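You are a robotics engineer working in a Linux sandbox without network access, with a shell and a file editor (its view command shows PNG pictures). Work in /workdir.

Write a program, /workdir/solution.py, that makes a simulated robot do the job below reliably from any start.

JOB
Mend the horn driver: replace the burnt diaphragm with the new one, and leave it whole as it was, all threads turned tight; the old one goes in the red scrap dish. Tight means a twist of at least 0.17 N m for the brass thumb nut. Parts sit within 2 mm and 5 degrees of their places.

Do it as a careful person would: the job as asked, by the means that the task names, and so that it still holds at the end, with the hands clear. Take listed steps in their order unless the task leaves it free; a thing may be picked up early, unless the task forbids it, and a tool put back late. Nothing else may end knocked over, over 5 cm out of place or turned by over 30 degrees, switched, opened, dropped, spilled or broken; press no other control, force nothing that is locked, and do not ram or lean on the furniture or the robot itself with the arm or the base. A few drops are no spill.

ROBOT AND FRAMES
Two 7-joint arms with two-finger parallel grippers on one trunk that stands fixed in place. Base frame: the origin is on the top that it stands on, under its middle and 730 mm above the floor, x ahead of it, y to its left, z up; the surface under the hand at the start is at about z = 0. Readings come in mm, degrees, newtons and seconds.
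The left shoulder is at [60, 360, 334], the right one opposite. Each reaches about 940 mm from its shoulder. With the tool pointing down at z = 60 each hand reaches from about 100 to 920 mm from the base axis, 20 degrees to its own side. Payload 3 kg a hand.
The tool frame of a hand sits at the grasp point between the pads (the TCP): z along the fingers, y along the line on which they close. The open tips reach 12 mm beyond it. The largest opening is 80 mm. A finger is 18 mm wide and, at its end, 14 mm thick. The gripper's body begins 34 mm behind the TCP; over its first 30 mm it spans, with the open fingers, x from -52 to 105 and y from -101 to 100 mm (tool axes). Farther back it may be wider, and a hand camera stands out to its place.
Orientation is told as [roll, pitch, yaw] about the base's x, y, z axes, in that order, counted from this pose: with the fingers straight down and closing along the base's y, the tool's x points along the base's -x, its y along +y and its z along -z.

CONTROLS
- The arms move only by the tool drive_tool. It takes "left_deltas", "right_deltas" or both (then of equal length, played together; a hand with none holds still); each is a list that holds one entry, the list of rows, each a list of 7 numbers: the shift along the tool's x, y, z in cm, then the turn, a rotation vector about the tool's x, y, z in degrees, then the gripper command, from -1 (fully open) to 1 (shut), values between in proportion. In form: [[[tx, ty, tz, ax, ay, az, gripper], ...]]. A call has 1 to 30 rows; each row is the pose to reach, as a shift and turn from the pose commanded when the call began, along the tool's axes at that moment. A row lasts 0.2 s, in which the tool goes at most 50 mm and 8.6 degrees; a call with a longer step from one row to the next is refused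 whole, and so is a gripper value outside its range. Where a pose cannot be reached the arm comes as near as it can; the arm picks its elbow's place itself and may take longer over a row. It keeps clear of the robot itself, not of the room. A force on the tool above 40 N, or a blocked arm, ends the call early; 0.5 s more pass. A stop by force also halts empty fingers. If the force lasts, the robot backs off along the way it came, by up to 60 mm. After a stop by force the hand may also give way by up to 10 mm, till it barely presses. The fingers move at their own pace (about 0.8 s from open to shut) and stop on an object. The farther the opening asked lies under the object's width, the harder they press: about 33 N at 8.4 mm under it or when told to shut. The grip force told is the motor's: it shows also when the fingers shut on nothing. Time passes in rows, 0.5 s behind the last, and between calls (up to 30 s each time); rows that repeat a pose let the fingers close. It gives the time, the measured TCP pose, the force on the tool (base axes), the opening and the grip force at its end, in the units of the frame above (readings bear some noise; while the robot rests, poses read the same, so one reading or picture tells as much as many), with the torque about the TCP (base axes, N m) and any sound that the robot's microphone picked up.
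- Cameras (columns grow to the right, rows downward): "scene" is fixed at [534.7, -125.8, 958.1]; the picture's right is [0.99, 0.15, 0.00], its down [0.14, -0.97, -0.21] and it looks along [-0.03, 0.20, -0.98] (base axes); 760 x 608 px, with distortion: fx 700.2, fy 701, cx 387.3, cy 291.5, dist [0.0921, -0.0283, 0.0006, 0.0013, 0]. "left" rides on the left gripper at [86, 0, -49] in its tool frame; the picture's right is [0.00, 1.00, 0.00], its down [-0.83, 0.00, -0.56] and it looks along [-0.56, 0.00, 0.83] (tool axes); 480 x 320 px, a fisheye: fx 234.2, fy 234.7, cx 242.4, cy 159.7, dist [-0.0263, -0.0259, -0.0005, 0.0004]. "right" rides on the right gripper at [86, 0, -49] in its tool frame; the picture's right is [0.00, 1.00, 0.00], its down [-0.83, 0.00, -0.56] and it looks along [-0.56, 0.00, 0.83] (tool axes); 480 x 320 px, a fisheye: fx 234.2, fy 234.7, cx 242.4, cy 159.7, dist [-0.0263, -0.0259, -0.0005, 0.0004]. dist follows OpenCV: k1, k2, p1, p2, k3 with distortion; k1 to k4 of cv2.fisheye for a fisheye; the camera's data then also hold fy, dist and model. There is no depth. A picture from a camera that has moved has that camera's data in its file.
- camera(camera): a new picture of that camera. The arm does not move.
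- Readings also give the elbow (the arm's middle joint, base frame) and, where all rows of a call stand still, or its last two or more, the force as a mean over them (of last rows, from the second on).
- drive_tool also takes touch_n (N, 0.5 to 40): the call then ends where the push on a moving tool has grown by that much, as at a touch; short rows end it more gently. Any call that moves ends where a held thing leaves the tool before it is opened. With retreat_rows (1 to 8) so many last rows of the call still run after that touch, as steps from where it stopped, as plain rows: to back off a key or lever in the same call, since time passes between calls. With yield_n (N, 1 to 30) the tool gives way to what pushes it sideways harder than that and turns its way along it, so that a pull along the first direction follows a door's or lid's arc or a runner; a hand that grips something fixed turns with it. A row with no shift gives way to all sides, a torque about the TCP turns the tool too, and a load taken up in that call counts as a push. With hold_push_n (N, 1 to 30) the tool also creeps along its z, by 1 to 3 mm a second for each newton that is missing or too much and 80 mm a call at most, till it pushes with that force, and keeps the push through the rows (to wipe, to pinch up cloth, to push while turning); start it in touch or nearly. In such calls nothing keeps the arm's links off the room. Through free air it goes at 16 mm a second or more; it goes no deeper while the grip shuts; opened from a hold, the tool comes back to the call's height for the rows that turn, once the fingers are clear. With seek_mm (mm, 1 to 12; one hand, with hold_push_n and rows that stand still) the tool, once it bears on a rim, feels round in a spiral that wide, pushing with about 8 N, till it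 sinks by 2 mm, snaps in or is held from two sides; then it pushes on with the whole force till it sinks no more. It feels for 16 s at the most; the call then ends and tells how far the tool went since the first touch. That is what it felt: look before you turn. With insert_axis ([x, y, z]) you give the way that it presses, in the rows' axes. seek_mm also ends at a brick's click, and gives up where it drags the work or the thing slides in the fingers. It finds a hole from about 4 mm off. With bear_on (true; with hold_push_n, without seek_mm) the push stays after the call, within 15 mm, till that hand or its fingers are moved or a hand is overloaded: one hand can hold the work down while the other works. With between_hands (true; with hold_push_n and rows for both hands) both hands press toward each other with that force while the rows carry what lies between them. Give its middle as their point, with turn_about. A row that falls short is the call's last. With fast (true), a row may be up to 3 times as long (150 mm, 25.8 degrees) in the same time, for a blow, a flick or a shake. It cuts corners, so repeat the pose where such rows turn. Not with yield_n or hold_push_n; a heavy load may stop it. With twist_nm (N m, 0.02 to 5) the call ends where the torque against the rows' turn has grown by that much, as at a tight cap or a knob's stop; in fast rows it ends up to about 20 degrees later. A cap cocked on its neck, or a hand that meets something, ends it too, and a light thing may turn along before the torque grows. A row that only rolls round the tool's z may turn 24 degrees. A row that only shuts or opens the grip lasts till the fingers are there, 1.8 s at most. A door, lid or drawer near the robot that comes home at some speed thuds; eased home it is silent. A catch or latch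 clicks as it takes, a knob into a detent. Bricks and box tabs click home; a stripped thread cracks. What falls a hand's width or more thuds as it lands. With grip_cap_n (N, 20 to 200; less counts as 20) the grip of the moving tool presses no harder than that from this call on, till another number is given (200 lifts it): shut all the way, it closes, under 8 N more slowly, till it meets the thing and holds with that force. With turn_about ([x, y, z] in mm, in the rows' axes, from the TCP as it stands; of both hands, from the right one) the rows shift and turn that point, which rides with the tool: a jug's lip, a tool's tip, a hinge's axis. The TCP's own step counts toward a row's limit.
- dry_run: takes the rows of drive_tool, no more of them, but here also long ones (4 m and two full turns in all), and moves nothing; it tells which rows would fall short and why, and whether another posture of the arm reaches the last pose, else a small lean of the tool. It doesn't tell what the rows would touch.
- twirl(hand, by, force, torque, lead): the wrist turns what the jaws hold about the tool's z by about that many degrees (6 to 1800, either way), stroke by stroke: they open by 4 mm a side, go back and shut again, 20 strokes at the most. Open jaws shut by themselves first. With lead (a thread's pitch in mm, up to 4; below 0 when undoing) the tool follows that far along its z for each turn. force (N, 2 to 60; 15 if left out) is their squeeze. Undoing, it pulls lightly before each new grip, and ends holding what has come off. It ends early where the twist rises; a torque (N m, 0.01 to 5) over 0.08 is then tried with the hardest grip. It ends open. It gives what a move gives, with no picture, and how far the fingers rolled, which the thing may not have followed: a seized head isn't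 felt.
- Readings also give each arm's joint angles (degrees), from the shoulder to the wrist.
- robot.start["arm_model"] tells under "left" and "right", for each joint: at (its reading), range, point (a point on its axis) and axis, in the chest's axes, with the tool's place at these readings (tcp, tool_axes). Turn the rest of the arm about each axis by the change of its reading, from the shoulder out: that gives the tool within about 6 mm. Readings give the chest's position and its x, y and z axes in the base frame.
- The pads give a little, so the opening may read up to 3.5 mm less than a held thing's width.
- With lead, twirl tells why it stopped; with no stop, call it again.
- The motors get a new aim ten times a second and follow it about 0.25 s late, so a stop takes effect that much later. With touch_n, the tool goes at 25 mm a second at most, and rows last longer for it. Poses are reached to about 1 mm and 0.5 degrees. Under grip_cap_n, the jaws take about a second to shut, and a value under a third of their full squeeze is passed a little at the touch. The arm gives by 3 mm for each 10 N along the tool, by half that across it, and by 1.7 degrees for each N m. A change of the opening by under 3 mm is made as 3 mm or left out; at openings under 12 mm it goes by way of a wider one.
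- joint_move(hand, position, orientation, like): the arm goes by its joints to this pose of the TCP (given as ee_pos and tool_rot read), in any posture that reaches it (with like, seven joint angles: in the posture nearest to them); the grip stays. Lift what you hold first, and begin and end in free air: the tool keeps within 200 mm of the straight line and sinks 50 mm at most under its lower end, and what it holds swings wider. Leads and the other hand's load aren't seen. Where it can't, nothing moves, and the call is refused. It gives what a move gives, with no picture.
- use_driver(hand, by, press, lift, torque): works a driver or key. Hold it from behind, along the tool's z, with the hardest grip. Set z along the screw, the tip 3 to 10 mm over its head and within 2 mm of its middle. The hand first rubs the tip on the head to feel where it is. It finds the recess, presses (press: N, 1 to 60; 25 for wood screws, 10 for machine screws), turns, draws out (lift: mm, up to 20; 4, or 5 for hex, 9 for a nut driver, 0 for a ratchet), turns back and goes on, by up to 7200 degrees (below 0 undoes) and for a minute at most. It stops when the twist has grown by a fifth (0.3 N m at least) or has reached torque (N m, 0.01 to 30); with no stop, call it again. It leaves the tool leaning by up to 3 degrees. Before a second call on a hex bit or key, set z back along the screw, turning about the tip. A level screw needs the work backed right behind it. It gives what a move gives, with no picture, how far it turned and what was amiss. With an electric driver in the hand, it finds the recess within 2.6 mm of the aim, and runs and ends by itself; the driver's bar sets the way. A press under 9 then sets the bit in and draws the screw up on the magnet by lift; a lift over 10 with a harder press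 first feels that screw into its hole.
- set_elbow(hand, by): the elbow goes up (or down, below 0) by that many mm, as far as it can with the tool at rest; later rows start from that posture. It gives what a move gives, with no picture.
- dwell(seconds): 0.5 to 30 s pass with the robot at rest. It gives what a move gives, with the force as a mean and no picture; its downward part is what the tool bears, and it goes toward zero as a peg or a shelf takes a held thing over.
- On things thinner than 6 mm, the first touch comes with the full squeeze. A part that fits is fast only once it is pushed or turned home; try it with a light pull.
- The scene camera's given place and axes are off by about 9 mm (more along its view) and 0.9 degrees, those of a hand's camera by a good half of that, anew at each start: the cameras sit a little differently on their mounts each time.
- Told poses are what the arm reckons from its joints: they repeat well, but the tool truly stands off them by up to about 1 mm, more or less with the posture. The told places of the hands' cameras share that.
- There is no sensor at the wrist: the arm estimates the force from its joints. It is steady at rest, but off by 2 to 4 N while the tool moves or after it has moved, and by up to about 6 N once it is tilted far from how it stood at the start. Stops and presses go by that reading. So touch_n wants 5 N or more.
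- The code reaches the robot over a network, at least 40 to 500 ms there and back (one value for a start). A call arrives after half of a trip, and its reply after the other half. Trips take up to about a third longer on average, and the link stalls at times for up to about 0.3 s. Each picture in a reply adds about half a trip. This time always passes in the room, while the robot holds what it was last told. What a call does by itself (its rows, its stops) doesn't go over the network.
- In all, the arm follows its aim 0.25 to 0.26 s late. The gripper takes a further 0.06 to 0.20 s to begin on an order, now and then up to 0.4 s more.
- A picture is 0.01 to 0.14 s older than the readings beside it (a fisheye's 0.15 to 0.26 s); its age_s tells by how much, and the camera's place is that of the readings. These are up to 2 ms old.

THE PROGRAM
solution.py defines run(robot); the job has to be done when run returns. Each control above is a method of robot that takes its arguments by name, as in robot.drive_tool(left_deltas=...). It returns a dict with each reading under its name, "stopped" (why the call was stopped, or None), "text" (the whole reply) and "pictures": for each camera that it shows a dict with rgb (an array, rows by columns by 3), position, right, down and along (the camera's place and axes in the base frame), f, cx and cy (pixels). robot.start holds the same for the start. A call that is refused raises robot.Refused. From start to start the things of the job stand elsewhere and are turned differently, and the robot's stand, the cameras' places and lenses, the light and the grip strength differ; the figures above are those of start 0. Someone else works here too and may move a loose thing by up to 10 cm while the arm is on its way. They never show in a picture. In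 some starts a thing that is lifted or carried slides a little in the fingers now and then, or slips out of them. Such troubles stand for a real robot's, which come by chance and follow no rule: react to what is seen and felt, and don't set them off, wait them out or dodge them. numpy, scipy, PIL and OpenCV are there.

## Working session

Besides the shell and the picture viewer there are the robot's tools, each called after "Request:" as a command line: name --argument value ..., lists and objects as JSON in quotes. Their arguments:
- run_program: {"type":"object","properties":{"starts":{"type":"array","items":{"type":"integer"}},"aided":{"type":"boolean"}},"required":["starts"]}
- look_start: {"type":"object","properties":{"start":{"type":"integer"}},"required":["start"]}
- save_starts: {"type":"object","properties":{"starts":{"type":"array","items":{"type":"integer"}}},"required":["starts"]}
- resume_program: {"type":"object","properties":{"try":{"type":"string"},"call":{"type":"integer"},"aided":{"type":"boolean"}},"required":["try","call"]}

Start 0 reads:
clock: 0.0
left_ee_pos: [536.3, 222.3, 329.1]
left_tool_rot: [0.0, 0.0, -0.1]
left_wrist_force: [0.1, 0.0, 0.0]
left_torque: [-0.01, 0.01, 0.0]
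left_opening: 80.0
left_finger_force: 0.0
left_joint angles: [11.4, -8.5, 4.5, 128.8, 0.8, 59.7, 15.4]
left_elbow: [93.0, 346.9, 659.0]
right_ee_pos: [487.7, -174.6, 312.5]
right_tool_rot: [0.0, -0.1, 0.0]
right_wrist_force: [0.0, 0.0, 0.0]
right_torque: [0.0, 0.0, 0.01]
right_opening: 80.0
right_finger_force: 0.1
right_joint angles: [72.3, -18.5, -46.5, 135.3, -15.7, 58.5, 35.6]
right_elbow: [102.9, -423.0, 651.9]
chest position: [-0.1, -0.0, 334.0]
chest axes: [[1.0, -0.0002, 0.0], [0.0002, 1.0, 0.0], [0.0, 0.0, 1.0]]
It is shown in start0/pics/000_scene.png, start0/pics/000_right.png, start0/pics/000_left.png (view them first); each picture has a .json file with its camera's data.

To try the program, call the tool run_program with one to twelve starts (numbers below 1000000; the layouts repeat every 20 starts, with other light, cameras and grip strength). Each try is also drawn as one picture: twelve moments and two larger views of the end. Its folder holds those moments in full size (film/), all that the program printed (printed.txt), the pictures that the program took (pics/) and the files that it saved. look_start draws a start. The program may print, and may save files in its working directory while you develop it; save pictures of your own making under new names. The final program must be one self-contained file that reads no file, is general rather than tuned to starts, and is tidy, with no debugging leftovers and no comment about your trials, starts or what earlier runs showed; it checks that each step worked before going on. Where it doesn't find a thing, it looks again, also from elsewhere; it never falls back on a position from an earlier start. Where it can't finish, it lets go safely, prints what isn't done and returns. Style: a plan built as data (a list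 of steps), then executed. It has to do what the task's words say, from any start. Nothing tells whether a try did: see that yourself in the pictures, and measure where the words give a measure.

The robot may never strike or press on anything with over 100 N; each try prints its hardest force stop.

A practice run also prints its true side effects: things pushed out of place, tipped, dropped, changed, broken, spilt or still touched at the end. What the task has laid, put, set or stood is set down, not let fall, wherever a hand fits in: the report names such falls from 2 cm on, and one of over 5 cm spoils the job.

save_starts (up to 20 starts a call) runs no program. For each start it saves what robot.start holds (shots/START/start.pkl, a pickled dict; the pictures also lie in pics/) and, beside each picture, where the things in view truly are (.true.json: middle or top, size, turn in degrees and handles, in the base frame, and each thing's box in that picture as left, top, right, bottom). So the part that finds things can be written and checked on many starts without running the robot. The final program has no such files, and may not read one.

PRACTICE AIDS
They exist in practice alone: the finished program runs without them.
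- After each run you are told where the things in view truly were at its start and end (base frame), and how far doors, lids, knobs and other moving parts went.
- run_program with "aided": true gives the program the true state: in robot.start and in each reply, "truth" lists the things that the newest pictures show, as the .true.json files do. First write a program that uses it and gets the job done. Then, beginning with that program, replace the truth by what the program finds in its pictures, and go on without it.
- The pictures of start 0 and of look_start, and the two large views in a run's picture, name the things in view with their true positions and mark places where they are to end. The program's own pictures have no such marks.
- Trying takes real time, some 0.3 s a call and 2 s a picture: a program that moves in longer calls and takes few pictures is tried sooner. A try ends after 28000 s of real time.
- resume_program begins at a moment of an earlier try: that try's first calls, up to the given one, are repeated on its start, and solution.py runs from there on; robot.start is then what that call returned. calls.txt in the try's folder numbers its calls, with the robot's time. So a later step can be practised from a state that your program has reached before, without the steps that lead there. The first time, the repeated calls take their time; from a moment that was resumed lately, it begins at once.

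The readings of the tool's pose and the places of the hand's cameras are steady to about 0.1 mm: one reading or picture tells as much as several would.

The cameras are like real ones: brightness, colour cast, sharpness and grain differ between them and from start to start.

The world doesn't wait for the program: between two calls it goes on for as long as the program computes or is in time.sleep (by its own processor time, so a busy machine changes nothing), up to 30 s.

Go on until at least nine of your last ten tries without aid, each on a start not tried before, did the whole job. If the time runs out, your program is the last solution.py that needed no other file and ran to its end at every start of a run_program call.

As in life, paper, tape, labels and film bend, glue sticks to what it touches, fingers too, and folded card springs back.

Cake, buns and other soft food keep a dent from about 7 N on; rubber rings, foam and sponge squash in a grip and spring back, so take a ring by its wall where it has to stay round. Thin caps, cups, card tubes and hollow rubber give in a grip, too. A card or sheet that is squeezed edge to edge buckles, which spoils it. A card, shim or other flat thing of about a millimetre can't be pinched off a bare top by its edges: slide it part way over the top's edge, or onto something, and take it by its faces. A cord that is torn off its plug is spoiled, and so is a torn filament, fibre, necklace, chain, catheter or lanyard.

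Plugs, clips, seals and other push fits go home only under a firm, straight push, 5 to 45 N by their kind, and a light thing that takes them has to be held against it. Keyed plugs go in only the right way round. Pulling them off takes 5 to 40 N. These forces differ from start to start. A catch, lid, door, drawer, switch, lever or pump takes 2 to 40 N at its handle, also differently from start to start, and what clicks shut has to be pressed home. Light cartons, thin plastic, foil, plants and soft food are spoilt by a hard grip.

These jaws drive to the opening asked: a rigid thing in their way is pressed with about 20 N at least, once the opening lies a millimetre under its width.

```bash
cd /workdir; ls -laR . | head -50; cat start0/pics/*.json; nproc; free -g; python3 -V
```

```text
.:
total 16
drwxr-xr-x  4 agent agent 4096 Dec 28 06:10 .
drwxr-xr-x 22 root  root  4096 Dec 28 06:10 ..
drwxr-xr-x  2 agent agent 4096 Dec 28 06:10 pics
drwxr-xr-x  3 agent agent 4096 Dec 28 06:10 start0

./pics:
total 8
drwxr-xr-x 2 agent agent 4096 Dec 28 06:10 .
drwxr-xr-x 4 agent agent 4096 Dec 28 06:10 ..

./start0:
total 12
drwxr-xr-x 3 agent agent 4096 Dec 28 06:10 .
drwxr-xr-x 4 agent agent 4096 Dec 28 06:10 ..
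drwxr-xr-x 2 agent agent 4096 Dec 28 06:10 pics

./start0/pics:
total 1164
drwxr-xr-x 2 agent agent   4096 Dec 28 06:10 .
drwxr-xr-x 3 agent agent   4096 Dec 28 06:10 ..
-rw-r--r-- 1 agent agent    269 Jan  1  1970 000_left.json
-rw-r--r-- 1 agent agent 217571 Jan  1  1970 000_left.png
-rw-r--r-- 1 agent agent    271 Jan  1  1970 000_right.json
-rw-r--r-- 1 agent agent 224212 Jan  1  1970 000_right.png
-rw-r--r-- 1 agent agent    271 Jan  1  1970 000_scene.json
-rw-r--r-- 1 agent agent 721762 Jan  1  1970 000_scene.png
{"position": [450.4, 222.3, 378.1], "right": [0.0015, 1.0, 0.001], "down": [0.8266, -0.0018, 0.5627], "along": [0.5627, -0.0001, -0.8266], "f": 234.2, "cx": 242.4, "cy": 159.7, "fy": 234.7, "dist": [-0.0263, -0.0259, -0.0005, 0.0004], "model": "fisheye", "age_s": 0.22}{"position": [402.0, -174.4, 362.0], "right": [0.0007, 1.0, 0.0009], "down": [0.8255, -0.0011, 0.5643], "along": [0.5643, 0.0003, -0.8255], "f": 234.2, "cx": 242.4, "cy": 159.7, "fy": 234.7, "dist": [-0.0263, -0.0259, -0.0005, 0.0004], "model": "fisheye", "age_s": 0.161}{"position": [534.7, -125.8, 958.1], "right": [0.989, 0.1479, 0.0], "down": [0.1448, -0.9679, -0.2052], "along": [-0.0304, 0.203, -0.9787], "f": 700.2, "cx": 387.3, "cy": 291.5, "fy": 701.0, "dist": [0.0921, -0.0283, 0.0006, 0.0013, 0], "model": "radial", "age_s": 0.098}2
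               total        used        free      shared  buff/cache   available
Mem:               3           0           3           0           0           3
Swap:              0           0           0
Python 3.13.15
```

View /workdir/start0/pics/000_scene.png

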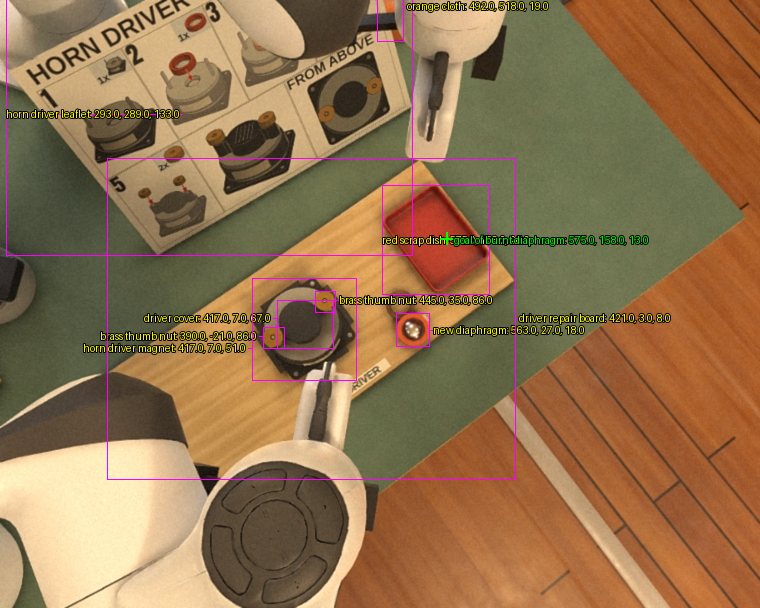

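View /workdir/start0/pics/000_right.png

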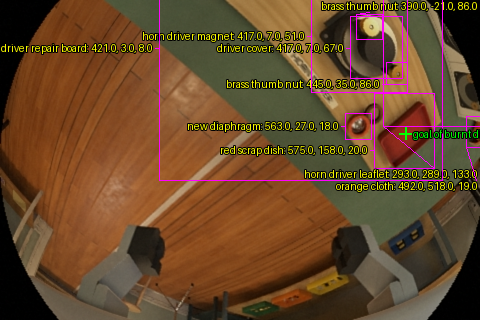

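View /workdir/start0/pics/000_left.png

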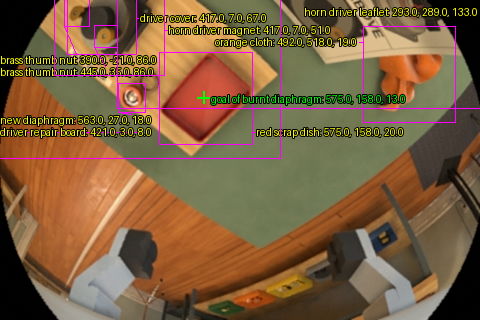

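Request:
save_starts --starts '[0,1,2,3,4,5,6,7,8,9,10,11,12,13,14,15,16,17,18,19]'

```text
shots/0: start.pkl, pics/000_scene.true.json, pics/000_right.true.json, pics/000_left.true.json
shots/1: start.pkl, pics/000_scene.true.json, pics/000_right.true.json, pics/000_left.true.json
shots/2: start.pkl, pics/000_scene.true.json, pics/000_right.true.json, pics/000_left.true.json
shots/3: start.pkl, pics/000_scene.true.json, pics/000_right.true.json, pics/000_left.true.json
shots/4: start.pkl, pics/000_scene.true.json, pics/000_right.true.json, pics/000_left.true.json
shots/5: start.pkl, pics/000_scene.true.json, pics/000_right.true.json, pics/000_left.true.json
shots/6: start.pkl, pics/000_scene.true.json, pics/000_right.true.json, pics/000_left.true.json
shots/7: start.pkl, pics/000_scene.true.json, pics/000_right.true.json, pics/000_left.true.json
shots/8: start.pkl, pics/000_scene.true.json, pics/000_right.true.json, pics/000_left.true.json
shots/9: start.pkl, pics/000_scene.true.json, pics/000_right.true.json, pics/000_left.true.json
shots/10: start.pkl, pics/000_scene.true.json, pics/000_right.true.json, pics/000_left.true.json
shots/11: start.pkl, pics/000_scene.true.json, pics/000_right.true.json, pics/000_left.true.json
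shots/12: start.pkl, pics/000_scene.true.json, pics/000_right.true.json, pics/000_left.true.json
shots/13: start.pkl, pics/000_scene.true.json, pics/000_right.true.json, pics/000_left.true.json
shots/14: start.pkl, pics/000_scene.true.json, pics/000_right.true.json, pics/000_left.true.json
shots/15: start.pkl, pics/000_scene.true.json, pics/000_right.true.json, pics/000_left.true.json
shots/16: start.pkl, pics/000_scene.true.json, pics/000_right.true.json, pics/000_left.true.json
shots/17: start.pkl, pics/000_scene.true.json, pics/000_right.true.json, pics/000_left.true.json
shots/18: start.pkl, pics/000_scene.true.json, pics/000_right.true.json, pics/000_left.true.json
shots/19: start.pkl, pics/000_scene.true.json, pics/000_right.true.json, pics/000_left.true.json
```

```bash
cd /workdir; ls -R shots/0; cat shots/0/pics/000_scene.true.json; python3 -c "
import pickle
s=pickle.load(open('shots/0/start.pkl','rb'))
for k,v in s.items():
    if k=='pictures':
        for c,p in v.items(): print(c,{a:(b if a!='rgb' else b.shape) for a,b in p.items()})
    else: print(k,':',v)
"; pip list 2>/dev/null
```

```text
shots/0:
pics
start.pkl

shots/0/pics:
000_left.json
000_left.png
000_left.true.json
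000_right.json
000_right.png
000_right.true.json
000_scene.json
000_scene.png
000_scene.true.json
{"time_s": 0.0, "things": [{"name": "new diaphragm", "centre": [563.0, 27.0, 18.0], "size": [44.0, 44.0, 17.0], "yaw": -121.0, "tilt": 2, "foot_top_z": [8.0, 27.0], "box": [396, 313, 429, 346]}, {"name": "driver cover", "centre": [417.0, 7.0, 67.0], "size": [96.0, 54.0, 24.0], "yaw": 45.0, "tilt": 0, "foot_top_z": [55.0, 79.0], "box": [277, 300, 333, 348]}, {"name": "brass thumb nut", "centre": [390.0, -21.0, 86.0], "size": [25.0, 25.0, 14.0], "yaw": 45.0, "tilt": 0, "foot_top_z": [79.0, 93.0], "box": [263, 327, 284, 348]}, {"name": "brass thumb nut", "centre": [445.0, 35.0, 86.0], "size": [25.0, 25.0, 14.0], "yaw": 45.0, "tilt": 0, "foot_top_z": [79.0, 93.0], "box": [315, 291, 335, 312]}, {"name": "red scrap dish", "top": [575.0, 158.0, 13.0], "size": [84.0, 120.0], "yaw": 45.0}, {"name": "red scrap dish", "centre": [575.0, 158.0, 20.0], "size": [95.0, 130.0, 22.0], "yaw": 45.0, "tilt": 0, "foot_top_z": [9.0, 31.0], "box": [382, 185, 489, 294]}, {"name": "horn driver magnet", "centre": [417.0, 7.0, 51.0], "size": [104.0, 104.0, 83.0], "yaw": 45.0, "tilt": 0, "foot_top_z": [9.0, 92.0], "box": [252, 278, 356, 380]}, {"name": "horn driver leaflet", "centre": [293.0, 289.0, 133.0], "size": [420.0, 193.0, 265.0], "yaw": 41.0, "tilt": 0, "foot_top_z": [0.0, 265.0], "box": [6, -30, 412, 255]}, {"name": "driver repair board", "centre": [421.0, 3.0, 8.0], "size": [550.0, 220.0, 16.0], "yaw": 45.0, "tilt": 0, "foot_top_z": [0.0, 16.0], "box": [107, 158, 515, 479]}, {"name": "orange cloth", "centre": [492.0, 518.0, 19.0], "corners": [[408.0, 569.0, 8.0], [391.0, 534.0, 1.0], [582.0, 475.0, 1.0], [563.0, 558.0, 1.0]], "top_z": 60.0, "own_corners": [[582.0, 475.0, 1.0], [563.0, 558.0, 1.0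], [448.0, 513.0, 23.0], [507.0, 464.0, 1.0]], "lies_open": 0.22, "box": [377, -27, 403, 41]}]}stopped : None
text : clock: 0.0
left_ee_pos: [536.3, 222.3, 329.1]
left_tool_rot: [0.0, 0.0, -0.1]
left_wrist_force: [0.1, 0.0, 0.0]
left_torque: [-0.01, 0.01, 0.0]
left_opening: 80.0
left_finger_force: 0.0
left_joint angles: [11.4, -8.5, 4.5, 128.8, 0.8, 59.7, 15.4]
left_elbow: [93.0, 346.9, 659.0]
right_ee_pos: [487.7, -174.6, 312.5]
right_tool_rot: [0.0, -0.1, 0.0]
right_wrist_force: [0.0, 0.0, 0.0]
right_torque: [0.0, 0.0, 0.01]
right_opening: 80.0
right_finger_force: 0.1
right_joint angles: [72.3, -18.5, -46.5, 135.3, -15.7, 58.5, 35.6]
right_elbow: [102.9, -423.0, 651.9]
chest position: [-0.1, -0.0, 334.0]
chest axes: [[1.0, -0.0002, 0.0], [0.0002, 1.0, 0.0], [0.0, 0.0, 1.0]]
clock : 0.0
left_ee_pos : [536.3, 222.3, 329.1]
left_tool_rot : [0.0, 0.0, -0.1]
left_wrist_force : [0.1, 0.0, 0.0]
left_torque : [-0.01, 0.01, 0.0]
left_opening : 80.0
left_finger_force : 0.0
left_joint angles : [11.4, -8.5, 4.5, 128.8, 0.8, 59.7, 15.4]
left_elbow : [93.0, 346.9, 659.0]
right_ee_pos : [487.7, -174.6, 312.5]
right_tool_rot : [0.0, -0.1, 0.0]
right_wrist_force : [0.0, 0.0, 0.0]
right_torque : [0.0, 0.0, 0.01]
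right_opening : 80.0
right_finger_force : 0.1
right_joint angles : [72.3, -18.5, -46.5, 135.3, -15.7, 58.5, 35.6]
right_elbow : [102.9, -423.0, 651.9]
chest position : [-0.1, -0.0, 334.0]
chest axes : [[1.0, -0.0002, 0.0], [0.0002, 1.0, 0.0], [0.0, 0.0, 1.0]]
scene {'position': array([ 534.7, -125.8,  958.1]), 'right': array([0.989 , 0.1479, 0.    ]), 'down': array([ 0.1448, -0.9679, -0.2052]), 'along': array([-0.0304,  0.203 , -0.9787]), 'f': 700.2, 'cx': 387.3, 'cy': 291.5, 'fy': 701.0, 'dist': array([ 0.0921, -0.0283,  0.0006,  0.0013,  0.    ]), 'model': 'radial', 'age_s': 0.098, 'rgb': (608, 760, 3)}
right {'position': array([ 402. , -174.4,  362. ]), 'right': array([7.e-04, 1.e+00, 9.e-04]), 'down': array([ 0.8255, -0.0011,  0.5643]), 'along': array([ 5.643e-01,  3.000e-04, -8.255e-01]), 'f': 234.2, 'cx': 242.4, 'cy': 159.7, 'fy': 234.7, 'dist': array([-0.0263, -0.0259, -0.0005,  0.0004]), 'model': 'fisheye', 'age_s': 0.161, 'rgb': (320, 480, 3)}
left {'position': array([450.4, 222.3, 378.1]), 'right': array([0.0015, 1.    , 0.001 ]), 'down': array([ 0.8266, -0.0018,  0.5627]), 'along': array([ 5.627e-01, -1.000e-04, -8.266e-01]), 'f': 234.2, 'cx': 242.4, 'cy': 159.7, 'fy': 234.7, 'dist': array([-0.0263, -0.0259, -0.0005,  0.0004]), 'model': 'fisheye', 'age_s': 0.22, 'rgb': (320, 480, 3)}
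arm_model : {'left': {'at': [11.43, -8.52, 4.53, 128.83, 0.77, 59.68, 15.45], 'range': [[-164.0, 164.0], [-99.0, 99.0], [-164.0, 164.0], [6.0, 174.0], [-164.0, 164.0], [-33.0, 179.0], [-209.0, 119.0]], 'point': [[60.0, 360.0, 0.0], [60.0, 360.0, 0.0], [14.1, 369.3, 312.5], [92.5, 346.8, 324.7], [451.7, 245.9, 202.0], [451.7, 245.9, 202.0], [536.5, 222.4, 95.0]], 'axis': [[0.0, 0.0, -1.0], [0.1982, 0.9802, 0.0], [0.1453, -0.0294, -0.989], [0.2741, 0.9616, 0.0117], [-0.8317, 0.2309, 0.505], [0.2676, 0.9635, 0.0], [0.0002, -0.0001, 1.0]], 'slides': [False, False, False, False, False, False, False], 'tcp': [536.5, 222.4, -5.0], 'tool_axes': [[-1.0, 0.0012, 0.0002], [0.0012, 1.0, 0.0001], [-0.0002, 0.0001, -1.0]]}, 'right': {'at': [72.28, -18.51, -46.51, 135.34, -15.7, 58.53, 35.63], 'range': [[-164.0, 164.0], [-99.0, 99.0], [-164.0, 164.0], [6.0, 174.0], [-164.0, 164.0], [-33.0, 179.0], [-209.0, 119.0]], 'point': [[60.0, -360.0, 0.0], [60.0, -360.0, 0.0], [29.5, -455.5, 299.7], [102.9, -422.5, 317.7], [416.0, -225.8, 185.5], [416.0, -225.8, 185.5], [487.8, -174.5, 78.6]], 'axis': [[0.0, 0.0, 1.0], [-0.9525, 0.3044, 0.0], [-0.0966, -0.3023, 0.9483], [-0.4461, 0.8649, 0.2303], [0.6942, 0.4967, -0.5209], [-0.5823, 0.813, -0.0007], [0.0016, 0.0002, -1.0]], 'slides': [False, False, False, False, False, False, False], 'tcp': [487.9, -174.5, -21.4], 'tool_axes': [[-1.0, 0.0003, -0.0016], [0.0003, 1.0, 0.0002], [0.0016, 0.0002, -1.0]]}}
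```

```bash
cd /workdir; python3 -c "
import cv2,numpy as np
for g in range(2):
    ims=[cv2.resize(cv2.imread(f'shots/{i}/pics/000_scene.png'),(506,405),interpolation=cv2.INTER_AREA) for i in range(g*10,g*10+10)]
    for i,im in enumerate(ims): cv2.putText(im,str(g*10+i),(5,25),0,0.9,(255,255,0),2)
    ims+= [np.zeros_like(ims[0])]*2
    cv2.imwrite(f'pics/all{g}.png',np.vstack([np.hstack(ims[r*4:r*4+4]) for r in range(3)]))
"
```

```text
(no output)
```

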